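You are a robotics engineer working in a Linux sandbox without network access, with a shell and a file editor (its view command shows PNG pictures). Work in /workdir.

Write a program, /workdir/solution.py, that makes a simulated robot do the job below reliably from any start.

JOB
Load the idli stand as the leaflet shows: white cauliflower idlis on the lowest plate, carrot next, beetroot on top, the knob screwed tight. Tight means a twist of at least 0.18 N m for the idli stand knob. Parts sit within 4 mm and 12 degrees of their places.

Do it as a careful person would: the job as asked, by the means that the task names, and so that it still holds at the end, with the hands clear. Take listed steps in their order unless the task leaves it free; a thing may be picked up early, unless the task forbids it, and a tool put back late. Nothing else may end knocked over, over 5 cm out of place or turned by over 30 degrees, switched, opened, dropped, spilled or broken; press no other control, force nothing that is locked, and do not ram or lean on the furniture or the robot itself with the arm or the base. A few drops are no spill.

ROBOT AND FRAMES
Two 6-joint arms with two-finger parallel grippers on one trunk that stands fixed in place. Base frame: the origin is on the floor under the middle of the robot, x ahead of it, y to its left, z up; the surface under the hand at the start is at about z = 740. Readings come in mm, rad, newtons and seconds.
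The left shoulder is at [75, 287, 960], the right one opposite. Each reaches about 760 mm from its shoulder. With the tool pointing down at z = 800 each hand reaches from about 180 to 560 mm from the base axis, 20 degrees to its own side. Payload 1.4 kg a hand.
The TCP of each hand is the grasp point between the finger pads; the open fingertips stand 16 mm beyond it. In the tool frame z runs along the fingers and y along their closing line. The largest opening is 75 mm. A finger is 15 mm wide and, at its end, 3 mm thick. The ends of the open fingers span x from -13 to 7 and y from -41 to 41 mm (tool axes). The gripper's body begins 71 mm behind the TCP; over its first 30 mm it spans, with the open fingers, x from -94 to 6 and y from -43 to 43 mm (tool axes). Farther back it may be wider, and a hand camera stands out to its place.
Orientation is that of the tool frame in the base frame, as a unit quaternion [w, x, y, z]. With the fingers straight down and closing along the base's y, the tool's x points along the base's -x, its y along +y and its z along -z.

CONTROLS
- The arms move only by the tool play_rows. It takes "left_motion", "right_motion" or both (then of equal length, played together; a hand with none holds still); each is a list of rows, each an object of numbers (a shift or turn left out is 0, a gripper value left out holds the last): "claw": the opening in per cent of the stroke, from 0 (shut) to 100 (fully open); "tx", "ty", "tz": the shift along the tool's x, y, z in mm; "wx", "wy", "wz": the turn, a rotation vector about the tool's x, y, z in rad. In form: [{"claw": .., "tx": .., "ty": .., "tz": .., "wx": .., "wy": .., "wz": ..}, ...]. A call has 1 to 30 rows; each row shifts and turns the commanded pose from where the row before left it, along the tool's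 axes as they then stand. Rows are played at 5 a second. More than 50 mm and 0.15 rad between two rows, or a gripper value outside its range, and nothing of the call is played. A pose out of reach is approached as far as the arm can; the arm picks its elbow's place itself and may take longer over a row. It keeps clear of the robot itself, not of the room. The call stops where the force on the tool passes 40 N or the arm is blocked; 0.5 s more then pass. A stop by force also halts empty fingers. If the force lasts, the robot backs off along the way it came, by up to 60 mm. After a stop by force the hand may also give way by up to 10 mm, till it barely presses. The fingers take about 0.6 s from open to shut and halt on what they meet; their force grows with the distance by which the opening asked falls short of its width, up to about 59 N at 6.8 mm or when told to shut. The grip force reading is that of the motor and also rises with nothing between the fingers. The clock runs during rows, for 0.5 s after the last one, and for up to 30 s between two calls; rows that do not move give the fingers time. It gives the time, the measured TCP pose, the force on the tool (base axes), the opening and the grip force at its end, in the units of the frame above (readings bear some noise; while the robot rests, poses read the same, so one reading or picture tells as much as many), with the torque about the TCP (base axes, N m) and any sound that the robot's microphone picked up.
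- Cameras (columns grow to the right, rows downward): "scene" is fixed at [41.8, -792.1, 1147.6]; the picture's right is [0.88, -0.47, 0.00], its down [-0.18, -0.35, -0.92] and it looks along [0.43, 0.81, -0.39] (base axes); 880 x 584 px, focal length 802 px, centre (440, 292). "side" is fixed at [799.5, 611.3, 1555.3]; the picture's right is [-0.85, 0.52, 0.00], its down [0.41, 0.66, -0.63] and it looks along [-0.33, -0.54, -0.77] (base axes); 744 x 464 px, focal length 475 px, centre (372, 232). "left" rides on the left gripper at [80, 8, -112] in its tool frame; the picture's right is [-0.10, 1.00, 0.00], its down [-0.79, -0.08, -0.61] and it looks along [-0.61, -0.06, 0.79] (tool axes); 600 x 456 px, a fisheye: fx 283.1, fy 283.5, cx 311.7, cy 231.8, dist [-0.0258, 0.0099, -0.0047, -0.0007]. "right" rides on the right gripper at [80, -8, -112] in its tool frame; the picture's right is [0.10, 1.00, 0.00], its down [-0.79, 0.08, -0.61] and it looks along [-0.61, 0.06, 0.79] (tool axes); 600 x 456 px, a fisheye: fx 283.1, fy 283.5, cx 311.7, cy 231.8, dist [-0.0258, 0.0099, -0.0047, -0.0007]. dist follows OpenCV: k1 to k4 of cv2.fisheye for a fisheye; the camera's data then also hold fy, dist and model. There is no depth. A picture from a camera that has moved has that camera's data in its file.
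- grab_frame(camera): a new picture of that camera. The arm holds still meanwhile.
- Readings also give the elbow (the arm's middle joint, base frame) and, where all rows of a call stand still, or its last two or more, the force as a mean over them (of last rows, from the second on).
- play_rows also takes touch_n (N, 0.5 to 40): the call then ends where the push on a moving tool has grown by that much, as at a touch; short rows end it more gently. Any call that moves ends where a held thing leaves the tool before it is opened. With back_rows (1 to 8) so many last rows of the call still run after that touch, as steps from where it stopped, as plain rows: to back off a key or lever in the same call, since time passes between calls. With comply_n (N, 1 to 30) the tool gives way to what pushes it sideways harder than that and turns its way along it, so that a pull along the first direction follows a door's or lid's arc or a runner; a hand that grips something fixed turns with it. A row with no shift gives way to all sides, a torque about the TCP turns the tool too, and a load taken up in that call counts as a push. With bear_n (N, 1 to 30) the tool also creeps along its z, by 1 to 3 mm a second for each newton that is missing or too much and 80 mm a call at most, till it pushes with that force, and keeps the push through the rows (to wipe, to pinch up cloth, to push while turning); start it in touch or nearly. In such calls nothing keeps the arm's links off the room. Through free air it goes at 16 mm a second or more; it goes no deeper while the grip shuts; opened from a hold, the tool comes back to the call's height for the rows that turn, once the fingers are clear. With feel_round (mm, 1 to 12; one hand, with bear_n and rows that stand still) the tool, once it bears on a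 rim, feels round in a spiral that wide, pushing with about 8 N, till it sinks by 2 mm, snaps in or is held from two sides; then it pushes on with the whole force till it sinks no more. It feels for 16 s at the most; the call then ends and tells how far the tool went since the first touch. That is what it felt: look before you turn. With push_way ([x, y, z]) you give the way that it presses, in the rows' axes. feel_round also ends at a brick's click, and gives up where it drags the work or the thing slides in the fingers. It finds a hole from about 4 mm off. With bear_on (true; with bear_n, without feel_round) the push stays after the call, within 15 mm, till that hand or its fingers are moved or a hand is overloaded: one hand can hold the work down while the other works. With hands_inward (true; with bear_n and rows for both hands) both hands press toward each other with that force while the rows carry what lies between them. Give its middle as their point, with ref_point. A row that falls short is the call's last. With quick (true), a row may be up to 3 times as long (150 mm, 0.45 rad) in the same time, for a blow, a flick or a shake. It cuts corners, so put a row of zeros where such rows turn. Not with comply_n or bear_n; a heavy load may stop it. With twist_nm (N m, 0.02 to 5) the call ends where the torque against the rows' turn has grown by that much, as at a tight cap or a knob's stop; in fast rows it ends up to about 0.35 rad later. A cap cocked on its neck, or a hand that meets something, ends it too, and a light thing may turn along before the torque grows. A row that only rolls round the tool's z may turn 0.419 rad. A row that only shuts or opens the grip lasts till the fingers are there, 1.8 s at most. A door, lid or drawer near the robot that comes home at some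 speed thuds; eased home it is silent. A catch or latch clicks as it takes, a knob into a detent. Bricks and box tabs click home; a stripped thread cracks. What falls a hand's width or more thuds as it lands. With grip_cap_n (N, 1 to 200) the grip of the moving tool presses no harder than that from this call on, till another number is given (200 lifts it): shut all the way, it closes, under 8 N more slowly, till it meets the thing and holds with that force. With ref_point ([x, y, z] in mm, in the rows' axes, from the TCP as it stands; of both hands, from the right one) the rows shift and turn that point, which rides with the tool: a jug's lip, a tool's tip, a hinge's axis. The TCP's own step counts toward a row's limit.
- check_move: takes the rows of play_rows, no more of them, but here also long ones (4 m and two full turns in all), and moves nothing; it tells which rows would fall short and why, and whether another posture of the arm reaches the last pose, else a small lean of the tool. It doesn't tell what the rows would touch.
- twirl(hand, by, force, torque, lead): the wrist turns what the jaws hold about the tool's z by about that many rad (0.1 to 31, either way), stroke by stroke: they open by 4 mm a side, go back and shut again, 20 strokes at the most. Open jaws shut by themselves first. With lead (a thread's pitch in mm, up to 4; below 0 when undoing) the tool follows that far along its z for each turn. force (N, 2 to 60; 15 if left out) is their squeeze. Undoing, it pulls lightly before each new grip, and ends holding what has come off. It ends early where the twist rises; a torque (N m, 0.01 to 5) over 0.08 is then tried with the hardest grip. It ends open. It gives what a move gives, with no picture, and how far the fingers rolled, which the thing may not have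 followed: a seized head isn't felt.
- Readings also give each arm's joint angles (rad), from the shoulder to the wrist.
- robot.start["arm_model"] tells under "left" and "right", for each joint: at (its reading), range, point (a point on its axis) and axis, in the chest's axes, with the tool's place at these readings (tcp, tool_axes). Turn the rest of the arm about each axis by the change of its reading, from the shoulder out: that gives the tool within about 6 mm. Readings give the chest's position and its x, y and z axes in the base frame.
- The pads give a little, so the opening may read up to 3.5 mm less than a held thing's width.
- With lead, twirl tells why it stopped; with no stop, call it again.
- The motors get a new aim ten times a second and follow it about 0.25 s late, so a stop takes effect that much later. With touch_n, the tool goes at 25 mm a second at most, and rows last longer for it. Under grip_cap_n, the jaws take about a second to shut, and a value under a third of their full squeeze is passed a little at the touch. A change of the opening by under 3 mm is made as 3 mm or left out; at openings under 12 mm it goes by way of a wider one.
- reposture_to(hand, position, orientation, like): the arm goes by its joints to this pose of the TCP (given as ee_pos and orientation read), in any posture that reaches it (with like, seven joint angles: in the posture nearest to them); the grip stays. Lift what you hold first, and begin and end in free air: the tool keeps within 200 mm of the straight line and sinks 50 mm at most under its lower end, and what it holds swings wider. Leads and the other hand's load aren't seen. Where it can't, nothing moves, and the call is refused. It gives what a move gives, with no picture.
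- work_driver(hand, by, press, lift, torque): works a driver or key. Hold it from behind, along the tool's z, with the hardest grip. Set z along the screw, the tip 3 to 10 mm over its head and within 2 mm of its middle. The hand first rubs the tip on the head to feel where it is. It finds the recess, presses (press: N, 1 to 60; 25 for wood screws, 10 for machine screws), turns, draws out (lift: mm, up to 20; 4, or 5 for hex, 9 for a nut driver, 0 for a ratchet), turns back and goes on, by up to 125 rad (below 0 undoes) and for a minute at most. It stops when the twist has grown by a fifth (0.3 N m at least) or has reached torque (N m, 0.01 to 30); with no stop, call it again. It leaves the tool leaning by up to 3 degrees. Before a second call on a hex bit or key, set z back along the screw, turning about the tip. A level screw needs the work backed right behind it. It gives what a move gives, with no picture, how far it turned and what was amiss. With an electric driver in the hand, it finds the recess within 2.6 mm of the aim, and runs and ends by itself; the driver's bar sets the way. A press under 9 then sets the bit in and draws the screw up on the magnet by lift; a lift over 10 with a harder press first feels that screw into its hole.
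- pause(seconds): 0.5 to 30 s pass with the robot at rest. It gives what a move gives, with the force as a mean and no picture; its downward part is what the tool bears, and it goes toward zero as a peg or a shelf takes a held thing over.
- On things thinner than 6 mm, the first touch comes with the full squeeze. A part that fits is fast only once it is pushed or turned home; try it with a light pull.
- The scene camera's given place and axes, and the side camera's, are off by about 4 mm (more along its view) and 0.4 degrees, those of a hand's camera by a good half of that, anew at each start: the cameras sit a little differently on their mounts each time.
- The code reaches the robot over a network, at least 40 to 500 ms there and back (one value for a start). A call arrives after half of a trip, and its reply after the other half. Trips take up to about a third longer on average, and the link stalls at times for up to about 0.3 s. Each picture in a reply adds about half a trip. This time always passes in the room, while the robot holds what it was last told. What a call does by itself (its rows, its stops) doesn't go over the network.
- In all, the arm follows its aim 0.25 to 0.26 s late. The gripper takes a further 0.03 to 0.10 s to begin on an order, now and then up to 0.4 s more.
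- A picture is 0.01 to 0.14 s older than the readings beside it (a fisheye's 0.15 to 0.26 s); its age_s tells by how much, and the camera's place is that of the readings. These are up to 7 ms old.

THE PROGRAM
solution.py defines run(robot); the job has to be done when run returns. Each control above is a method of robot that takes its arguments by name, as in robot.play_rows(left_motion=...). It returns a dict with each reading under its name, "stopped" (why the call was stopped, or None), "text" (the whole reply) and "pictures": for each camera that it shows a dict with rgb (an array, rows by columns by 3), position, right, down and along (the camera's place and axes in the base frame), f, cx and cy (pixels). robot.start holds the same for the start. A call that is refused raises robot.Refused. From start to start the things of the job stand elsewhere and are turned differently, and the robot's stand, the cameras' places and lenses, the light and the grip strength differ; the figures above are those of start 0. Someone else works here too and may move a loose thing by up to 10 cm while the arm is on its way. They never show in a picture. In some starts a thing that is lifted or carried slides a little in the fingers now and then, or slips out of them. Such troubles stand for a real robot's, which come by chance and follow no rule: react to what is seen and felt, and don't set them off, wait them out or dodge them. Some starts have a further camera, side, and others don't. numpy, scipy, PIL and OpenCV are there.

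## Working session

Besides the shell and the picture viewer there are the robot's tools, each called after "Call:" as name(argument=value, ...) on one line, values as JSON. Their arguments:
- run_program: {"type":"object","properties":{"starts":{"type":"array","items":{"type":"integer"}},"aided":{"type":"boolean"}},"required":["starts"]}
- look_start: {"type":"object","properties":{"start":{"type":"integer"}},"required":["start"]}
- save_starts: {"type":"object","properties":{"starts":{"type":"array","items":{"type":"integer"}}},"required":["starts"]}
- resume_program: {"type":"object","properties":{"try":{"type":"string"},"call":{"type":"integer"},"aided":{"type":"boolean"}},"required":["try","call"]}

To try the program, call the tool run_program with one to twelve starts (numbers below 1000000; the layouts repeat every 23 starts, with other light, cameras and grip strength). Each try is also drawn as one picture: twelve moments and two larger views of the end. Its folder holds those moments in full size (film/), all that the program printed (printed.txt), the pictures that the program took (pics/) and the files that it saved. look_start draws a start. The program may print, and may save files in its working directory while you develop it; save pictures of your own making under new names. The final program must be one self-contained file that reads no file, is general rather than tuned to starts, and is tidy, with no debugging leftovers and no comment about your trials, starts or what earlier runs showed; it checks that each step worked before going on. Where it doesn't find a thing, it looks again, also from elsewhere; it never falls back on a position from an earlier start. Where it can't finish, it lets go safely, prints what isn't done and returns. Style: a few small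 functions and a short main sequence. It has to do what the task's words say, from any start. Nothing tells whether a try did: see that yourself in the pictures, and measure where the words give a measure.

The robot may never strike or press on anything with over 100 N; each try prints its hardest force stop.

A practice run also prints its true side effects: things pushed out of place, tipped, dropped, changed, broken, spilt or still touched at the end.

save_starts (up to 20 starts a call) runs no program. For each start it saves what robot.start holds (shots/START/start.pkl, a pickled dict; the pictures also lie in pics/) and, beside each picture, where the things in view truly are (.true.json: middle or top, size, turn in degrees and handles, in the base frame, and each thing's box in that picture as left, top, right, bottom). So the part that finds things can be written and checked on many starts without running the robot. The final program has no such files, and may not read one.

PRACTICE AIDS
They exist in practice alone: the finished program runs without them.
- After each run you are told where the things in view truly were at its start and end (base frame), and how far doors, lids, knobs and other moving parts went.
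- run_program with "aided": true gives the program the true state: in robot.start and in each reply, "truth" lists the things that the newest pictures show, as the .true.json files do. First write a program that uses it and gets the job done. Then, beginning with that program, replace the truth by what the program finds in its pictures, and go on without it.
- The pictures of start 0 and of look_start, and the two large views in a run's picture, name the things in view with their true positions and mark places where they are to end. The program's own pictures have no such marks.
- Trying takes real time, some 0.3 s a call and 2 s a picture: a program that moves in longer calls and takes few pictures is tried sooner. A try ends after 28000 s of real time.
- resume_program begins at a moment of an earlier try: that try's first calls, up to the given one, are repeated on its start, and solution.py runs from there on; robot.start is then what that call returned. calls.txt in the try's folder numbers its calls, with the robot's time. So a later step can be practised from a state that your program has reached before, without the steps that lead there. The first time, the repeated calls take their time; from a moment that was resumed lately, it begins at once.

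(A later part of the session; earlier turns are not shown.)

```bash
cd /workdir && wc -l src/*.py dev/*.py && cat src/a_head.py src/b_kin.py src/c_view.py
```

```text
    35 src/a_head.py
    99 src/b_kin.py
   236 src/c_view.py
   171 src/d_map.py
   162 src/e_arm.py
   101 src/f_plan.py
   228 src/g_hold.py
   259 src/h_job.py
    13 dev/an1.py
    19 dev/an2.py
    12 dev/an3.py
    40 dev/ba1.py
    54 dev/ba2.py
     9 dev/build.py
  1292 dev/core.py
    68 dev/dev.py
    15 dev/geo.py
    33 dev/kin.py
    42 dev/lib0.py
    12 dev/plot.py
    23 dev/pnp0.py
    44 dev/pp.py
    16 dev/replay.py
    11 dev/sheet.py
    30 dev/t_cal.py
    32 dev/t_ekf.py
    18 dev/t_kin.py
    11 dev/t_vis.py
    98 dev/vis.py
  3183 total
"""Load the idli stand: spacers, plates and idlis in the leaflet's order, then the knob.

Lengths are in mm and angles in rad. The motors' readings are several degrees off, so all planning
is done in a map that the hand cameras build together with an estimate of each arm's errors.
"""
from collections import Counter, namedtuple

import cv2
import numpy as np
from scipy import ndimage
from scipy.linalg import block_diag
from scipy.spatial import cKDTree
from scipy.spatial.transform import Rotation

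TABLE = 740.0
UP = np.array([0.0, 0.0, 1.0])
DEG = np.pi / 180
QUARTER = np.pi / 2

# The parts in the leaflet's order. An idli goes by its colour.
COLOURS = ('white', 'carrot', 'beetroot')
PARTS = ['foot', *(name for colour in COLOURS for name in ['spacer', 'plate'] + 4 * [colour]), 'spacer', 'knob']

# Outline of each kind of thing as it lies: radius, height, half thickness (0 for a flat ring).
SHAPES = {'plate': (81.2, 754.0, 0), 'foot': (61.2, 742.5, 0), 'idli': (26.4, 757.4, 13.6),
          'knob': (16.7, 764.0, 12.5), 'spacer': (11.3, 755.0, 0)}
TOPS = {'plate': 768.0, 'foot': 752.0, 'idli': 771.0, 'spacer': 756.0, 'knob': 772.0}
ROD_TOP, FIRST_SEAT = 911.0, 750.0
STACKED = {'spacer': 16.0, 'plate': 28.0}  # how much of the rod a part takes


class Trouble(Exception):
    """A step did not work."""


# ---------------------------------------------------------------- geometry of the arms

LOW = np.array([-2.583, -1.536, 0.55, -1.536, 0.035, -2.059])
HIGH = np.array([3.019, 2.059, 3.054, 1.536, 3.107, 2.059])
UPPER_ARM, FOREARM, FOREARM_BEND, WRIST, HAND = 264.0, 252.25, 0.2402, 74.0, np.array([44.0, 0, 166.3])


def rot(axis, angle):
    """Turn about the x, y or z axis (0, 1, 2)."""
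    i, j, R = (axis + 1) % 3, (axis + 2) % 3, np.eye(3)
    R[i, i] = R[j, j] = np.cos(angle)
    R[j, i] = np.sin(angle)
    R[i, j] = -R[j, i]
    return R


def turn(vector):
    return cv2.Rodrigues(np.array(vector, float))[0]


def turn_of(R):
    return Rotation.from_matrix(R).as_rotvec()


def wrap(angle, period=2 * np.pi):
    return (angle + period / 2) % period - period / 2


def ring(n):
    angles = np.arange(n) * 2 * np.pi / n
    return np.c_[np.cos(angles), np.sin(angles), np.zeros(n)]


def grid(spans, counts):
    """All points of an even grid around zero."""
    lines = [np.linspace(-span, span, n) for span, n in zip(spans, counts)]
    return np.stack(np.meshgrid(*lines), -1).reshape(-1, len(lines))


def apart(a, b):
    """Distance on the table."""
    return np.hypot(a[0] - b[0], a[1] - b[1])


def bearing(a, b):
    """Direction on the table from a to b."""
    return np.arctan2(b[1] - a[1], b[0] - a[0])


def tool(heading, lean=0.0):
    """Fingers down, the camera's side toward heading and raised by lean."""
    return rot(2, heading) @ rot(1, -lean) @ np.diag([1.0, -1.0, -1.0])


def shoulder(side):
    return np.array([60.0, 300.0 * side, 960.0])


def forward(side, q):
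    """The tool's place and axes, and the places of the joints between shoulder and hand."""
    R = rot(2, -side * q[0])
    joints = [shoulder(side) + 20 * R[:, 0]]
    for pitch, length in zip(np.cumsum(q[1:4]) - [0, FOREARM_BEND, 0], (UPPER_ARM, FOREARM, WRIST)):
        joints.append(joints[-1] + length * (R @ [np.sin(pitch), 0, np.cos(pitch)]))
    R = R @ rot(1, q[1:4].sum()) @ rot(0, -side * (q[4] - np.pi / 2)) @ rot(2, -side * q[5])
    return joints[-1] + R @ HAND, R, joints


def inverse(side, p, R):
    """Joint angles for a pose of the tool; the elbow is stretched where it is too far."""
    w = p - R @ HAND - shoulder(side)
    azimuth = np.arctan2(w[1], w[0])
    M = rot(2, -azimuth) @ R
    pitch, yaw = np.arctan2(M[0, 2], M[2, 2]) % (2 * np.pi), -np.arcsin(np.clip(M[1, 2], -1, 1))
    N = (rot(1, pitch) @ rot(0, yaw)).T @ M
    r, h = np.hypot(w[0], w[1]) - 20 - WRIST * np.sin(pitch), w[2] - WRIST * np.cos(pitch)
    bend = np.arccos(np.clip((r * r + h * h - UPPER_ARM ** 2 - FOREARM ** 2) / (2 * UPPER_ARM * FOREARM), -1, 1))
    lift = np.arctan2(r, h) - np.arctan2(FOREARM * np.sin(bend), UPPER_ARM + FOREARM * np.cos(bend))
    elbow = bend + FOREARM_BEND
    return np.array([-side * azimuth, lift, elbow, pitch - lift - elbow, np.pi / 2 - side * yaw,
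                     -side * np.arctan2(N[1, 0], N[0, 0])])


def leeway(q):
    """How far the joints are from their limits."""
    return min((q - LOW).min(), (HIGH - q).min())


def weight_torques(side, q, load):
    """Rough torque (N m) of the arm's own weight and a load (N) on its four middle joints."""
    p, R, joints = forward(side, q)
    masses = [(1.3, (joints[0] + joints[1]) / 2), (1.0, (joints[1] + joints[2]) / 2), (0.6, joints[3]),
              (0.7, p - R @ [44, 0, 110]), (load / 9.8, p)]
    swung = rot(2, -side * q[0])
    axes = [swung[:, 1]] * 3 + [-side * (swung @ rot(1, q[1:4].sum()))[:, 0]]
    moments = [sum(m * (c - joint) for m, c in masses[i:]) for i, joint in enumerate(joints)]
    return np.array([9.8e-3 * (m[0] * a[1] - m[1] * a[0]) for m, a in zip(moments, axes)])


# ---------------------------------------------------------------- pictures

# For each kind, the band of radii that is not green and the band around it that is, in shares of its radius.
BANDS = {'plate': (0.5, 0.92, 1.06, 1.25), 'foot': (0.4, 0.9, 1.08, 1.3), 'idli': (0, 0.8, 1.2, 1.5),
         'knob': (0, 0.8, 1.3, 1.7), 'spacer': (0.55, 0.95, 1.3, 1.9)}
# The steam holes of a plate whose square hole lies along the axes, and its cups.
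DOTS = np.concatenate([np.array([[56, 0, 1], [65.6, 6.8, 1], [65.6, -6.8, 1], [73.6, 0, 1], [72.2, 14, 1],
                                 [72.2, -14, 1]]) @ rot(2, k * np.pi / 2) for k in range(4)])
CUPS = 48.5 * ring(8)[1::2] + 4 * UP


class Sighting:
    """A thing's outline as fitted in one picture."""

    def __init__(self, kind, c, cov, quality, seen):
        self.name, self.kind, self.c, self.cov, self.quality, self.seen = kind, kind, c, cov, quality, seen


class View:
    """A hand camera's picture, with the camera's place t and axes R in the map."""

    def __init__(self, picture, mount, gap, load):
        self.lens, (self.t, self.R) = picture, mount
        self.rgb = cv2.GaussianBlur(picture['rgb'].astype(np.float32), (0, 0), 0.6)
        self.beside_fingers = self.free = self.beside_gripper(gap)
        if load is not None:
            self.free = cv2.fillConvexPoly(self.free.copy(), cv2.convexHull(np.int32(self.project(load))), 0)
        red, green, blue = cv2.split(self.rgb)
        other = (2 * red + blue) / 3
        ratio = (cv2.GaussianBlur(other, (0, 0), 0.7) + 2) / (cv2.GaussianBlur(green, (0, 0), 0.7) + 2)
        table = (self.beside_fingers > 0) & (ratio < 0.92) & (ratio > 0.6) & (blue > 0.62 * green) & (green > 45) & (red < green)
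        if table.sum() < 200:
            raise Trouble('the table is not in the picture')
        usual, self.level = np.median(ratio[table]), np.median(green[table])
        self.hue = ratio / usual - 1
        self.tint = (other - usual * green) / self.level
        self.grey = green / self.level
        dark = np.clip((0.45 - self.grey) / 0.1, 0, 1) * (self.hue > -0.08)
        self.solid = np.maximum(np.clip((self.hue - 0.04) / 0.08, 0, 1), dark).astype(np.float32)

    def project(self, points):
        X, lens = (np.asarray(points) - self.t) @ self.R, self.lens
        r = np.hypot(X[..., 0], X[..., 1]) + 1e-9
        angle = np.minimum(np.arctan2(r, X[..., 2]), 1.5)
        scale = angle * np.polyval([*lens['dist'][::-1], 1], angle * angle) / r
        return np.stack([lens['f'] * scale * X[..., 0] + lens['cx'], lens['fy'] * scale * X[..., 1] + lens['cy']], -1)

    @staticmethod
    def at(image, pixels):
        """The image's values at these pixels."""
        flat = np.asarray(pixels, np.float32).reshape(len(pixels), -1, 2)
        values = cv2.remap(image, flat[..., 0], flat[..., 1], cv2.INTER_LINEAR)
        return values.reshape(pixels.shape[:-1] + image.shape[2:])

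    def beside_gripper(self, gap):
        """1 where the picture shows the room, 0 on the gripper and the lens's dark border."""
        mask = np.zeros(self.rgb.shape[:2], np.uint8)
        finger = np.array([[7, 0, 16], [7, 3, 16], [7, 7, -5], [7, 29, -48], [7, 29, -64], [-90, 20, -64],
                           [-90, -1, -64], [-5, 0, 16]]) + [0, gap / 2, 0]
        body = [[7, y, -56] for y in np.linspace(-44, 44, 5)] + [[7, 44, -200], [7, -44, -200]]
        for part in (finger, finger * [1, -1, 1], body):
            cv2.fillPoly(mask, [np.int32(self.project(part))], 1)
        rows, columns = np.indices(mask.shape)
        mask[np.hypot(columns - self.lens['cx'], rows - self.lens['cy']) > 1.04 * self.lens['f']] = 1
        mask[[0, -1]] = mask[:, [0, -1]] = 1
        return 1 - cv2.dilate(mask, np.ones((7, 7), np.uint8)).astype(np.float32)

    def outline(self, kind, c):
        """Points on the outline that such a thing has with its middle at c."""
        radius, _, half = SHAPES[kind]
        circle = ring(96 if radius > 40 else 40)
        if not half:
            return c + radius * circle
        size = np.array([radius, radius, half])
        eye = (self.t - c) / size
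        distance = np.linalg.norm(eye)
        eye = eye / distance
        across = np.cross(eye, [0.3, 0.9, 0])
        across /= np.linalg.norm(across)
        rim = circle @ np.array([across, np.cross(eye, across), eye])
        return c + size * (eye / distance + np.sqrt(max(1 - distance ** -2, 0.01)) * rim)

    @staticmethod
    def normals(pixels):
        """The outward directions of a closed line of pixels."""
        along = np.roll(pixels, -1, 0) - np.roll(pixels, 1, 0)
        normals = np.c_[along[:, 1], -along[:, 0]] / (np.linalg.norm(along, axis=1)[:, None] + 1e-9)
        return normals * np.sign(np.sum(normals * (pixels - pixels.mean(0))))

    def edges(self, kind, c, reach):
        """Where the thing gives way to green near its expected outline: pixels, normals, found, in view."""
        pixels = self.project(self.outline(kind, c))
        normals, steps = self.normals(pixels), np.arange(-reach - 3, reach + 3.01, 0.5)
        rays = pixels[:, None] + steps[:, None] * normals[:, None]
        value = self.at(-self.grey if kind == 'knob' else self.tint, rays)
        green, free = 1 - self.at(self.solid, rays), self.at(self.free, rays) > 0.5
        drop = value[:, 4:-8] + value[:, 5:-7] - value[:, 7:-5] - value[:, 8:-4]
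        i, k = np.arange(len(rays)), np.argmax(drop * (0.05 + green[:, 12:]) * (1.05 - green[:, 3:-9]), 1)
        for _ in range(2):
            k = np.clip(k, 1, drop.shape[1] - 2)
            k += np.argmax([drop[i, k - 1], drop[i, k], drop[i, k + 1]], 0) - 1
        k = np.clip(k, 1, drop.shape[1] - 2)
        before, peak, after = drop[i, k - 1], drop[i, k], drop[i, k + 1]
        offset = steps[k + 6] + 0.5 * np.clip(0.5 * (before - after) / np.minimum(before - 2 * peak + after, -1e-6), -1, 1)
        seen = free[:, len(steps) // 2]
        found = seen & free[i, k + 6] & (green[i, k + 12] > 0.4) & (peak > 0.03)
        return pixels + offset[:, None] * normals, normals, found, seen

    def fit(self, kind, guess, rough=6.0, slack=6.0):
        """Fit the outline from a guess that is about rough off on the table and slack in height."""
        c = np.array(guess, float)
        scale = self.lens['f'] / np.linalg.norm(c - self.t)
        for reach in (np.clip(round(rough * scale), 4, 16), 4, 3):
            pixels, normals, found, seen = self.edges(kind, c, reach)
            if found.mean() < 0.25:
                return None
            for tolerance in (reach / 2, reach / 4, 0.6, 0.6):
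                errors = [np.sum((self.project(self.outline(kind, c + d)) - pixels) * normals, 1) for d in 0.1 * np.eye(4, 3)]
                error = errors.pop()
                J = 10 * (errors - error).T
                weights = found / (1 + (error / tolerance) ** 2) ** 2
                c -= np.linalg.solve(J.T @ (weights[:, None] * J) + np.diag([1e-3, 1e-3, slack ** -2]),
                                     J.T @ (weights * error) + UP * (c - guess) / slack ** 2)
            if np.linalg.norm(c - guess) > 3 * (rough + slack):
                return None
        good = found & (abs(error) < 1 + 0.01 * SHAPES[kind][0] * scale)
        if good.mean() < 0.25:
            return None
        J = np.c_[J, np.ones(len(J))][good]
        cov = np.linalg.inv(J.T @ J * 100 / len(good) + np.diag([1e-4, 1e-4, 1e-4, 0.4 ** -2]))[:3, :3]
        return Sighting(kind, c, cov + 0.2 ** 2 * np.eye(3), good.sum() / max(seen.sum(), 1), seen.mean())

    def inside(self, image, c, radius):
        """The image's median over a level disc, or None where the disc is mostly hidden."""
        pixels = self.project(c + np.concatenate([radius * k * ring(12) for k in (0.3, 0.65, 1)]))
        free = self.at(self.free, pixels) > 0.5
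        return np.median(self.at(image, pixels)[free], 0) if free.mean() > 0.5 else None

    def colour(self, c, radius=15):
        """'white', 'carrot', 'beetroot', 'dark' or 'green' around c; None where hidden."""
        rgb = self.inside(self.rgb, c, radius)
        if rgb is None:
            return None
        red, green, blue = rgb / self.level
        if red > 1.5 * green and blue > 0.9 * green:
            return 'beetroot'
        if red > 1.15 * green and blue < 0.75 * green:
            return 'carrot'
        if self.inside(self.solid, c, radius) < 0.5:
            return 'green'
        return 'dark' if green < 0.6 else 'white'

    def guesses(self, searched, step=2.5):
        """Places where a disc stands out from the green, for each searched (kind, height)."""
        span = min(1.9 * (self.t[2] - TABLE), 480)
        line, height = np.arange(-span, span, step), 754.0
        cells = np.stack([*np.meshgrid(self.t[0] + line, self.t[1] + line), np.full((len(line),) * 2, height)], -1)
        pixels = self.project(cells)
        free = self.at(self.free, pixels)
        solid = self.at(self.solid, pixels) * free
        for kind, z in searched:
            bands, least = BANDS[kind], 0.3 if kind == 'spacer' else 0.5
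            shrink = (self.t[2] - z) / (self.t[2] - height)
            if shrink < 0.35:
                continue
            radius = SHAPES[kind][0] / shrink / step
            n = int(radius * bands[3]) + 1
            distance = np.hypot(*np.mgrid[-n:n + 1, -n:n + 1]) / radius
            discs = [np.float32((distance >= a) & (distance <= b)) for a, b in (bands[:2], bands[2:])]
            shown, filled = ([cv2.filter2D(m, -1, d / d.sum(), borderType=0) for d in discs] for m in (free, solid))
            score = (filled[0] / (shown[0] + 0.02) - filled[1] / (shown[1] + 0.02)) * (np.minimum(*shown) > 0.35)
            for c in cells[(score > least) & (score == ndimage.maximum_filter(score, int(1.2 * radius) | 1))]:
                yield kind, self.t + (c - self.t) * shrink

    def sightings(self, expected, searched, slack):
        """The things that show well, from the expected (kind, place) and from a search of the picture."""
        found = []
        for kind, guess in [*expected, *self.guesses(searched)]:
            if any(apart(guess, s.c) < SHAPES[s.kind][0] for s in found) or apart(guess, self.t) > 2 * (self.t[2] - guess[2]):
                continue
            s = self.fit(kind, guess, 4 + 0.08 * SHAPES[kind][0], slack)
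            if s and s.quality > 0.7 and s.seen > 0.5 and abs(s.c[2] - guess[2]) < 2.5 * slack:
                colour = self.colour(s.c + UP * SHAPES[kind][2] * 0.6, 0.6 * SHAPES[kind][0])
                if colour in {'idli': COLOURS, 'knob': ['dark']}.get(kind, [colour]):
                    s.name = colour if kind == 'idli' else kind
                    found.append(s)
        return found

    def locate(self, rims, span):
        """The level shift that puts these closed lines on the best edges, whatever is behind, and how good those are."""
        image = (np.log(self.rgb + 20) @ [[0, 0, 1.5], [1, 3, -1.5], [0, -3, 0]]).astype(np.float32)
        points, shift = np.concatenate(rims), np.zeros(3)
        normals = 1.2 * np.concatenate([self.normals(self.project(rim)) for rim in rims])
        for reach in (span, 0.7):
            shifts = shift + grid([reach, reach, 0], (25, 25, 1))
            pixels = self.project(points + shifts[:, None])
            step = np.linalg.norm(self.at(image, pixels - normals) - self.at(image, pixels + normals), axis=-1)
            free = self.at(self.beside_fingers, pixels)
            score = (free * np.tanh(step / 0.25)).sum(1) / (free.sum(1) + 4)
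            shift = shifts[score.argmax()]
        return shift, score.max()

    def steam_holes(self):
        """The middles of the small dark spots in the picture."""
        around = cv2.morphologyEx(self.grey, cv2.MORPH_CLOSE, cv2.getStructuringElement(cv2.MORPH_ELLIPSE, (13, 13)))
        depth = cv2.GaussianBlur(1 - self.grey / (around + 0.05), (0, 0), 1.2) * self.beside_fingers
        labels, count = ndimage.label((depth > 0.17) & (depth > 0.6 * cv2.dilate(depth, np.ones((7, 7), np.uint8))))
        small = [i + 1 for i, box in enumerate(ndimage.find_objects(labels)) if max(labels[box].shape) < 13]
        return np.reshape(ndimage.center_of_mass(depth, labels, small), (-1, 2))[:, ::-1]

    def plate_pose(self, c, axes, guesses, spread):
        """A plate's place and axes from its steam holes, or None.

        The guesses are shifts and turns from c and axes; spread tells how large these usually are."""
        def holes(x):
            turns = Rotation.from_rotvec(x[..., 3:]).as_matrix() @ axes
            return self.project(c + x[..., None, :3] + DOTS @ turns.swapaxes(-1, -2))
        spots = cKDTree(np.r_[self.steam_holes(), [[-99, -99]]])
        x = guesses[np.minimum(spots.query(holes(guesses), distance_upper_bound=6)[0], 6).sum(1).argmin()]
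        for tolerance in (3, 3, 2, 2, 1.5, 1, 1):
            pixels = holes(x + np.r_[np.diag(spread) / 100, [np.zeros(6)]])
            errors, nearest = spots.query(pixels[-1])
            weights = np.repeat(1 / (1 + (errors / tolerance) ** 2) ** 2, 2)
            J = 100 * (pixels[:-1] - pixels[-1]).reshape(6, -1)
            pull = J @ (weights * (spots.data[nearest] - pixels[-1]).ravel()) - 0.2 * x / spread
            x = x + spread * np.linalg.solve(J * weights @ J.T + 0.2 * np.eye(6), pull)
        dev.log('   holes', (errors < 1.2).sum(), np.median(errors[errors < 3]), x[:3], x[3:] / DEG)  #dev
        return (c + x[:3], turn(x[3:]) @ axes) if (errors < 1.2).sum() >= 10 else None

    def plate_yaw(self, c):
        """How a level plate is turned; None where its steam holes do not show."""
        pose = self.plate_pose(c, np.eye(3), grid([1.5, 1.5, 0, 0, 0, np.pi / 4], (3, 3, 1, 1, 1, 61)),
                               np.array([2, 2, 2, 0.01, 0.01, 1]))
        return pose and np.arctan2(pose[1][1, 0], pose[1][0, 0])
```

```bash
cd /workdir && cat src/d_map.py src/e_arm.py src/f_plan.py
```

```text
# ---------------------------------------------------------------- the map and the arms' errors

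# An arm's errors: joint offsets, what is left of them near the present posture, bending under
# weight, shift and tilt of its mount, and shift and turn of its camera.
OFFSET, LOCAL, BENDING, SHIFT, TILT, CAMERA_SHIFT, CAMERA_TURN = map(
    slice, (0, 6, 12, 16, 19, 21, 24), (6, 12, 16, 19, 21, 24, 27))
USUAL_ERRORS = np.r_[0, 0.008, np.zeros(10), 0.0008, 0.001, 0.005, 0.027, 0, 0, -2, 0, -0.018, 0, 0, -2, np.zeros(3)]
ERROR_SPREAD = np.r_[0.008, 0.01, 0.01, 0.05, 0.04, 0.04, 0.0015, 0.001, 0.001, 0.003, 0.003, 0.004,
                     0.0005, 0.001, 0.003, 0.008, 12, 7, 5, 0.005, 0.008, 2.5, 2.5, 3, 0.004, 0.004, 0.004]
ERRORS = len(USUAL_ERRORS)
CELL = 4.0
CELLS = np.stack(np.meshgrid(np.arange(140, 760, CELL), np.arange(-640, 640, CELL), [TABLE], indexing='ij'), -1)[:, :, 0]


class Thing:
    """A thing in the map."""

    def __init__(self, world, name):
        self.world, self.name, self.kind = world, name, 'idli' if name in COLOURS else name
        self.slot = np.arange(len(world.x), len(world.x) + 3)
        self.sightings, self.last_seen, self.yaw, self.failed_headings = 0, -1, None, []

    @property
    def c(self):
        return self.world.x[self.slot]


class World:
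    """A Kalman filter over both arms' errors and the places of the things."""

    def __init__(self):
        self.x, self.P = np.tile(USUAL_ERRORS, 2), np.diag(np.tile(ERROR_SPREAD, 2) ** 2)
        self.things, self.looks, self.todo = [], 0, list(PARTS)
        self.bare, self.back = np.zeros(CELLS.shape[:2]), 620.0  # where the table showed; how far it is surely free
        self.site = self.stand = None  # the stand's place of work; once it is there, its foot or top plate
        self.rod_yaw, self.seat, self.filled = 0.0, FIRST_SEAT, []  # seat: the stack's top; filled: cups in use

    def loose(self, *names):
        """The well-seen things with these names that lie on the table, the nearest to the site first."""
        things = [t for t in self.things if t.name in names and t.sightings > 1 and t is not self.stand]
        return things if self.site is None else sorted(things, key=lambda t: apart(t.c, self.site))

    def missing(self):
        """The names of the parts that are still needed and not in the map."""
        return Counter(self.todo) - Counter(t.name for t in self.loose(*PARTS))

    def cup(self, index):
        """The middle of an idli that sits in this cup of the top plate."""
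        return self.stand.c + rot(2, self.rod_yaw) @ CUPS[index]

    def add(self, name, c, spread=(60, 60, 0.5)):
        thing = Thing(self, name)
        self.x, self.P = np.r_[self.x, c], np.pad(self.P, (0, 3))
        self.P[thing.slot, thing.slot] = np.square(spread)
        self.things.append(thing)
        return thing

    def loosen(self, thing, spread):
        """Allow for the thing having been nudged."""
        self.P[thing.slot[:2], thing.slot[:2]] += spread ** 2

    def fade(self, slot, keep, spread):
        """Forget part of what is known about these states."""
        self.x[slot] *= keep
        self.P[slot] *= keep
        self.P[:, slot] *= keep
        self.P[slot, slot] += (1 - keep ** 2) * spread ** 2

    def compare(self, pairs, arm, view, sway, blur):
        """For (thing, sighting) pairs: how they differ, how that depends on the state, and its noise."""
        H, noise = np.zeros((3 * len(pairs), len(self.x))), np.zeros((3 * len(pairs),) * 2)
        for i, (thing, s) in enumerate(pairs):
            rows = slice(3 * i, 3 * i + 3)
            H[rows, arm.slot] = -sway[:3] - np.cross(sway[3:].T, s.c - view.t).T
            H[rows, thing.slot] = np.eye(3)
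            noise[rows, rows] = s.cov * blur ** 2
        return np.ravel([s.c - thing.c for thing, s in pairs]), H, noise

    def correct(self, difference, H, noise):
        gain = np.linalg.solve(H @ self.P @ H.T + noise, H @ self.P).T
        self.x = self.x + gain @ difference
        self.P = self.P - gain @ H @ self.P
        self.P = (self.P + self.P.T) / 2

    def match(self, sightings, compare):
        """Pair sightings with known things, and drop the pairs that disagree with the others."""
        def misfit(pairs):
            difference, H, noise = compare(pairs)
            W = np.linalg.inv(H @ self.P @ H.T + noise)
            pull = (W @ difference).reshape(-1, 3)
            return [p @ np.linalg.solve(W[3 * i:3 * i + 3, 3 * i:3 * i + 3], p) for i, p in enumerate(pull)]
        pairs = []
        for s in sightings:
            near = [t for t in self.things if t.name == s.name and apart(t.c, s.c) < 70 and t not in dict(pairs)]
            if near:
                pairs.append((min(near, key=lambda t: apart(t.c, s.c)), s))
        while pairs and max(misfits := misfit(pairs)) > 25:
            pairs.pop(np.argmax(misfits))
        return pairs

    def take_in(self, arm, view, blur):
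        """Correct the map by a picture; with a blur above 1 only roughly."""
        view.t, view.R, sway = arm.camera()
        lift = sway[2] + np.cross(sway[3:].T, 150 * view.R[:, 2])[:, 2]
        slack = 4 + 2 * np.sqrt(lift @ self.P[np.ix_(arm.slot, arm.slot)] @ lift)
        searched = [(kind, shape[1]) for kind, shape in SHAPES.items()]
        if self.stand and self.stand.kind == 'plate':
            searched.insert(0, ('plate', self.stand.c[2]))
        expected = sorted(((t.kind, t.c) for t in self.things), key=lambda e: (-SHAPES[e[0]][0], -e[1][2]))
        sightings = view.sightings(expected, searched, slack)

        def compare(pairs):
            return self.compare(pairs, arm, view, sway, blur)
        pairs = self.match(sightings, compare)
        for s in sightings:
            if s.quality > 0.8 and s.seen > 0.6 and all(s is not u for _, u in pairs):
                height = min((z for kind, z in searched if kind == s.kind), key=lambda z: abs(z - s.c[2]))
                pairs.append((self.add(s.name, [*s.c[:2], height]), s))
        pairs = self.match([s for _, s in pairs], compare)
        if pairs:
            self.correct(*compare(pairs))
        for thing, s in pairs:
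            thing.sightings += blur == 1
            thing.last_seen, thing.sighting = self.looks, s
            if thing.sightings > 2:
                self.back = max(self.back, thing.c[0] + SHAPES[thing.kind][0] + 25)
        view.t, view.R, _ = arm.camera()
        self.prune(view)
        return pairs

    def prune(self, view):
        """Forget things where the picture shows bare green or another thing."""
        shown = [t for t in self.things if t.last_seen == self.looks]
        for thing in self.things[:]:
            radius = SHAPES[thing.kind][0]
            if thing not in shown:
                replaced = any(apart(t.c, thing.c) < 0.7 * (radius + SHAPES[t.kind][0]) for t in shown)
                cover = view.inside(view.solid, thing.c, 0.8 * radius)
                gone = cover is not None and cover < 0.1 and apart(thing.c, view.t) < view.t[2] - TABLE
                if replaced or gone:
                    self.things.remove(thing)
                    dev.log('   pruned', thing.name, thing.c, thing.sightings, replaced)  #dev
        if self.stand:
            self.stand = self.like(self.stand) or self.stand

    def like(self, thing):
        """The thing itself or, if it is no longer where it was, the nearest one like it."""
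        alike = [t for t in self.things if t.name == thing.name and abs(t.c[2] - thing.c[2]) < 12 and apart(t.c, thing.c) < 130]
        return min(alike, key=lambda t: apart(t.c, thing.c), default=None)

    def note_table(self, view):
        """Count for each cell of the table how often it showed as bare table top."""
        pixels = view.project(CELLS)
        near = np.linalg.norm(CELLS - view.t, axis=-1) < 2.2 * (view.t[2] - TABLE)
        green = (abs(view.at(view.hue, pixels) + 0.02) < 0.08) & (view.at(view.grey, pixels) > 0.45)
        self.bare += near & green & (view.at(view.free, pixels) > 0.5)

    def room(self):
        """For each cell, how far the bare table reaches around it, with the loose steel parts taken away."""
        bare = self.bare > 0
        for thing in self.things:
            if thing.kind != 'idli':
                bare |= distances(thing.c) < SHAPES[thing.kind][0] + 8
        return CELL * ndimage.distance_transform_edt(np.pad(ndimage.median_filter(bare, 3), 1))[1:-1, 1:-1]


def distances(c):
    """From each cell of the table to c."""
    return np.hypot(CELLS[..., 0] - c[0], CELLS[..., 1] - c[1])


# ---------------------------------------------------------------- moving an arm

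FRICTION = np.array([0.003, 0.012, 0.008, 0.008, 0.008, 0.0065])  # how far each joint trails its aim
PLAY = np.array([0.0033, 0, 0, 0, 0.001, 0.002])  # of the gears that no weight holds to one side
STIFFNESS = 1000 * np.array([80, 80, 80, 10, 10, 10])  # N mm per rad
PAD = np.array([0.0, 0.0, 9.0])  # where the fingers hold things, in the tool's axes


class Arm:
    """One arm. Poses are those of its pads in the map; q is what the motors read, aim what they are told."""

    def __init__(self, robot, name, world):
        self.robot, self.name, self.world = robot, name, world
        self.side = 1 if name == 'left' else -1
        self.slot = np.arange(ERRORS) + (ERRORS if name == 'right' else 0)
        self.q = self.aim = self.q_looked = np.delete(robot.start[name + '_joint angles'], 2)
        self.play, self.friction, self.weight, self.held = np.zeros(6), FRICTION, 0.0, None
        self.note(robot.start)
        p, R, _ = forward(self.side, self.q)
        camera = robot.start['pictures'][name]
        axes = Rotation.from_matrix(np.transpose([camera[k] for k in ('right', 'down', 'along')])).as_matrix()
        self.mount = R.T @ (camera['position'] - p) - PAD, R.T @ axes

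    def note(self, reply):
        """Take over the readings of a reply."""
        q = np.delete(reply[self.name + '_joint angles'], 2)
        self.q, self.play = q, np.clip(self.play + q - self.q, -PLAY, PLAY)
        self.gap, self.twist = reply[self.name + '_finger_gap'], reply[self.name + '_wrist_torque'][2]
        self.reply = reply  #dev

    def pose(self, q=None, errors=None):
        """Where the pads truly are, and the tool's axes, when the motors read q."""
        e = self.world.x[self.slot] if errors is None else errors
        q = self.q if q is None else q
        true = q + e[OFFSET] + e[LOCAL] - np.clip(self.play + q - self.q, -PLAY, PLAY)
        true[1:5] += e[BENDING] * weight_torques(self.side, q, self.weight)
        p, R, _ = forward(self.side, true)
        tilt, base = turn([*e[TILT], 0]), shoulder(self.side)
        return base + e[SHIFT] + tilt @ (p + R @ PAD - base), tilt @ R

    def solve(self, p, R):
        """What the motors have to read for this pose."""
        e, base = self.world.x[self.slot], shoulder(self.side)
        tilt = turn([*e[TILT], 0])
        q = inverse(self.side, base + (p - R @ PAD - base - e[SHIFT]) @ tilt, tilt.T @ R) - e[OFFSET] - e[LOCAL]
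        q[1:5] -= e[BENDING] * weight_torques(self.side, q, self.weight)
        return q + np.clip(self.play + 5 * (q - self.q + self.play), -PLAY, PLAY)

    def levers(self, q):
        """How the tool moves with each joint: a row a joint."""
        return np.array([forward(self.side, q + d)[0] - forward(self.side, q - d)[0] for d in np.eye(6) / 200]) * 100

    def sag(self, q):
        """How far the aim has to lead for the soft joints to bear the load."""
        return self.weight * self.levers(q)[:, 2] / STIFFNESS

    def camera_on_hand(self, e):
        return self.mount[0] + e[CAMERA_SHIFT], turn(e[CAMERA_TURN]) @ self.mount[1]

    def camera(self):
        """The camera's place and axes, and how both sway with each of the arm's errors."""
        def place(e):
            (p, R), (t, S) = self.pose(errors=e), self.camera_on_hand(e)
            return p + R @ t, R @ S
        errors = self.world.x[self.slot]
        t, R = place(errors)
        sway = [np.r_[u - t, turn_of(S @ R.T)] for u, S in map(place, errors + np.diag(ERROR_SPREAD / 100))]
        return t, R, np.array(sway).T * 100 / ERROR_SPREAD

    def look(self):
        """Take a picture and correct the map by it."""
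        world, picture = self.world, self.robot.grab_frame(camera=self.name)['pictures'][self.name]
        world.fade(self.slot[LOCAL], 0.9 * np.exp(-np.linalg.norm(self.q - self.q_looked)), ERROR_SPREAD[LOCAL])
        self.q_looked, world.looks = self.q, world.looks + 1
        t, R = self.camera_on_hand(world.x[self.slot])
        view = View(picture, (t + PAD, R), self.gap, self.held.hull() + PAD if self.held else None)
        doubt = np.sqrt(np.diag(world.P)[self.slot[OFFSET]]).max()
        for blur in (10, 4, 1) if doubt > 0.015 else (1,):
            view.pairs = world.take_in(self, view, blur)
        world.note_table(view)
        if self.held:
            self.held.measure(view, *self.pose())
        dev.looked(self, view)  #dev
        return view

    def jump(self, q):
        """Go to these readings by the joints, which also makes the aim known again."""
        p, R, _ = forward(self.side, q)
        orientation = np.roll(Rotation.from_matrix(R).as_quat(), 1).tolist()
        self.note(self.robot.reposture_to(hand=self.name, position=p.tolist(), orientation=orientation))
        self.aim = q

    def play_rows(self, aims, claw=None, **options):
        """Send the motors through these aims, a row for each."""
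        for start in range(0, len(aims), 30):
            rows, (p, R, _) = [], forward(self.side, self.aim)
            for aim in aims[start:start + 30]:
                if leeway(aim) < 0:
                    raise Trouble('a pose is out of reach')
                next_p, next_R, _ = forward(self.side, aim)
                step = np.r_[R.T @ (next_p - p), turn_of(R.T @ next_R)]
                rows.append(dict(zip(('tx', 'ty', 'tz', 'wx', 'wy', 'wz'), step.tolist())))
                p, R = next_p, next_R
            if claw is not None:
                rows[0]['claw'] = claw
            reply = self.robot.play_rows(**{self.name + '_motion': rows}, **options)
            self.aim = aim
            self.note(reply)
            self.check(reply['stopped'])

    def check(self, stopped):
        """Raise Trouble if a move was stopped or the load is gone."""
        if stopped:
            self.jump(self.q)
        if self.held and self.gap < self.held.width - 4:
            load, self.held, self.weight = self.held, None, 0.0
            raise Trouble(f'the {load.kind} slipped out of the fingers')
        if stopped:
            raise Trouble(stopped)

    def follow(self, path, step=40.0, **options):
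        """Go through these readings in rows no longer than step, leading each joint by its friction."""
        aims, q, aim = [], self.q, self.aim
        lead = np.clip(self.aim - self.q - self.sag(self.q), -2.5 * self.friction, 2.5 * self.friction)
        for goal in path:
            way, far = np.sign(goal - q), abs(goal - q)
            needed = way * np.where(far > 0.015, self.friction, np.maximum(self.friction, way * lead))
            lead = np.where(far > 0.001, needed, np.clip(lead, -0.7 * self.friction, 0.7 * self.friction))
            change = goal + lead + self.sag(goal) - aim
            poses = [forward(self.side, aim + k * change) for k in np.linspace(0, 1, 5)]
            size = max(max(np.linalg.norm(b[0] - a[0]) / step, np.linalg.norm(turn_of(a[1].T @ b[1])) / 0.135)
                       for a, b in zip(poses, poses[1:]))
            aims += [aim + k * change for k in np.linspace(0, 1, int(4 * size) + 2)[1:]]
            q, aim = goal, aim + change
        self.play_rows(aims + aims[-1:], **options)
        trailing = np.clip(way * (aim - self.q - self.sag(self.q)), 0.4 * FRICTION, 2 * FRICTION)
        self.friction = self.friction + 0.2 * (far > 0.04) * (trailing - self.friction)

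    def line(self, p, R, step=30.0, **options):
        """Move straight to p."""
        start = self.pose()[0]
        count = int(np.linalg.norm(p - start) / step) + 1
        self.follow([self.solve(start + (p - start) * k / count, R) for k in range(1, count + 1)], step + 8, **options)

    def settle(self, p, R, within=1.2, height=1.8):
        """Nudge the tool until it is at the pose; the last bit with the wrist, which moves most finely."""
        for _ in range(6):
            at, axes = self.pose()
            dev.log('   settle', at - p, turn_of(axes @ R.T) / DEG)  #dev
            if abs(at[2] - p[2]) > height or apart(at, p) > 3 + within or np.linalg.norm(turn_of(axes.T @ R)) > 0.02:
                self.follow([self.solve(p, R)])
            elif apart(at, p) > within:
                nudge = np.linalg.solve(self.levers(self.q)[3:5, :2].T, (p - at)[:2])
                self.follow([self.q + np.r_[0, 0, 0, nudge, 0]])
            else:
                return

    def grip(self, opening, force=200):
        """Open or shut the fingers to this width."""
        self.play_rows([self.aim], claw=float(np.clip(opening / 0.75, 0, 100)), grip_cap_n=force)


# ---------------------------------------------------------------- keeping clear

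PARKED = np.array([280, 420, 980.0])  # the left hand's place of rest
SHELF = 165.0, 900.0  # front and top of what the arms stand on


def hand_balls(gap):
    """Balls (x, y, z, radius) that cover the hand, in the tool's axes from the pads."""
    def row(a, b, n):
        return np.linspace(a, b, n)
    finger = np.concatenate([row([7, 0, 16, 0], [7, 0, -58, 0], 12), row([7, 3, 16, 0], [7, 7, -5, 0], 3),
                             row([7, 7, -5, 0], [7, 29, -50, 0], 5), row([-5, 0, 16, 0], [-45, 0, -35, 0], 8),
                             row([-5, 3, 16, 0], [-45, 20, -35, 0], 6), row([-55, 10, -50, 9], [-85, 12, -58, 9], 4)])
    finger[:, 1] += gap / 2
    rails = [[x, y, -68, 10] for x in np.linspace(-84, -3, 8) for y in np.linspace(-33, 33, 7)]
    motor = [*row([-44, 0, -100, 31], [-44, 0, -190, 33], 6), [-82, 0, -95, 16]]
    camera = [*row([-10, 0, -122, 7], [70, 0, -122, 9], 10), [86, 0, -121, 21]]
    return np.concatenate([finger, finger * [1, -1, 1, 1], rails, motor, camera]) - [*PAD, 0]


def obstacles(arm, but=None):
    """Upright cylinders (x, y, radius, top) around the other arm and the things in the map."""
    world, other = arm.world, -arm.side
    found = [[*shoulder(other)[:2], 80, 1300], [PARKED[0], PARKED[1] * other, 110, 1300]]
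    for t in {*world.things, world.stand} - {but, None}:
        if t.kind == 'plate':
            found += [[*t.c[:2], 81, t.c[2] - 7], [*t.c[:2], 12, t.c[2] + 14]]
        else:
            found.append([*t.c[:2], SHAPES[t.kind][0], t.c[2] + TOPS[t.kind] - SHAPES[t.kind][1]])
        if t.kind == 'foot' or t is world.stand:
            found += [[*t.c[:2], 6.5, ROD_TOP], [*t.c[:2], 12, world.seat]]
    return np.array(found + [[*world.cup(i)[:2], 26, world.cup(i)[2] + 11] for i in world.filled])


def clearance(arm, q, balls, cylinders):
    """How near the hand, its load and the forearm come to the table, the things and what lies behind them."""
    p, R = arm.pose(q)
    read, _, joints = forward(arm.side, q)
    links = np.array([joints[3], joints[2], *np.linspace(joints[2], joints[1], 5)[1:]]) + p - R @ PAD - read
    c, radius = np.r_[p + balls[:, :3] @ R.T, links], np.r_[balls[:, 3], np.full(len(links), 45)]
    beside = np.hypot(c[:, :1] - cylinders[:, 0], c[:, 1:2] - cylinders[:, 1]) - cylinders[:, 2]
    above = c[:, 2:] - cylinders[:, 3]
    things = np.where((beside > 0) & (above > 0), np.hypot(beside, above), np.maximum(beside, above)).min(1)
    shelf = np.maximum(c[:, 0] - SHELF[0], c[:, 2] - SHELF[1])
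    behind = arm.world.back + 0.4 * (c[:, 2] - TABLE) - c[:, 0]
    return (np.min([things, shelf, behind, c[:, 2] - TABLE + 12], 0) - radius).min()


def awkwardness(arm, points, R, balls, cylinders):
    """A cost of having the pads at these points: infinite where the arm cannot or would touch something."""
    qs = [arm.solve(point, R) for point in points]
    slack = min(map(leeway, qs))
    if slack < 0.06:
        return np.inf
    clear = min(clearance(arm, q, balls, cylinders) for q in qs)
    return np.inf if clear < 2 else 0.3 / min(slack, 0.4) + 20 / min(clear, 25)


def within_reach(arm, p, R):
    """Readings for the pose, or for the nearest one toward the arm's comfortable range."""
    outward = (p - shoulder(arm.side)) * [1, 1, 0]
    outward *= 1 - 330 / np.linalg.norm(outward)
    qs = [arm.solve(p - share * outward, R) for share in np.linspace(0, 1, 11)]
    return next((q for q in qs if leeway(q) > 0.05), None)


def travel(arm, p, R):
    """Go to a pose by the lowest way that keeps clear of everything."""
    start, axes = arm.pose()
    goal, cylinders = arm.solve(p, R), obstacles(arm)
    balls = hand_balls(arm.gap)
    if arm.held:
        balls = np.r_[balls, np.pad(arm.held.hull(), ((0, 0), (0, 1)))]
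    if leeway(goal) < 0.02:
        raise Trouble('a place is out of reach')
    ends = min(clearance(arm, q, balls, cylinders) for q in (arm.q, goal))
    ways = []
    for height in (0, 850, 900, 965, 1000):
        vias = [within_reach(arm, np.r_[at[:2], height], S) for at, S in ((start, axes), (p, R)) if at[2] < height - 10]
        way = [arm.q, *(q for q in vias if q is not None), goal]
        legs = [np.linspace(a, b, int(abs(b - a).max() / 0.05) + 2) for a, b in zip(way, way[1:])]
        steps = np.concatenate(legs)
        free = np.minimum(*(np.linalg.norm(steps[:, :3] - q[:3], axis=1) for q in (arm.q, goal)))
        spare = min(clearance(arm, q, balls, cylinders) - min(ends - 3 + 40 * f, 25) for q, f in zip(steps, free))
        ways.append((spare, way))
        if spare > 0:
            break
    spare, way = max(ways, key=lambda w: w[0])
    dev.log('  travel', arm.name, p, 'spare', spare, len(ways), 'ends', ends)  #dev
    arm.follow(way[1:], 35 if arm.held else 45)


def park(arms, but=None):
    """Take the arms out of the way."""
    for arm in arms:
        place = PARKED * [1, arm.side, 1]
        if arm is not but and np.linalg.norm(arm.pose()[0] - place) > 30:
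            travel(arm, place, tool(np.pi, -0.15))
            arm.jump(arm.q)
```

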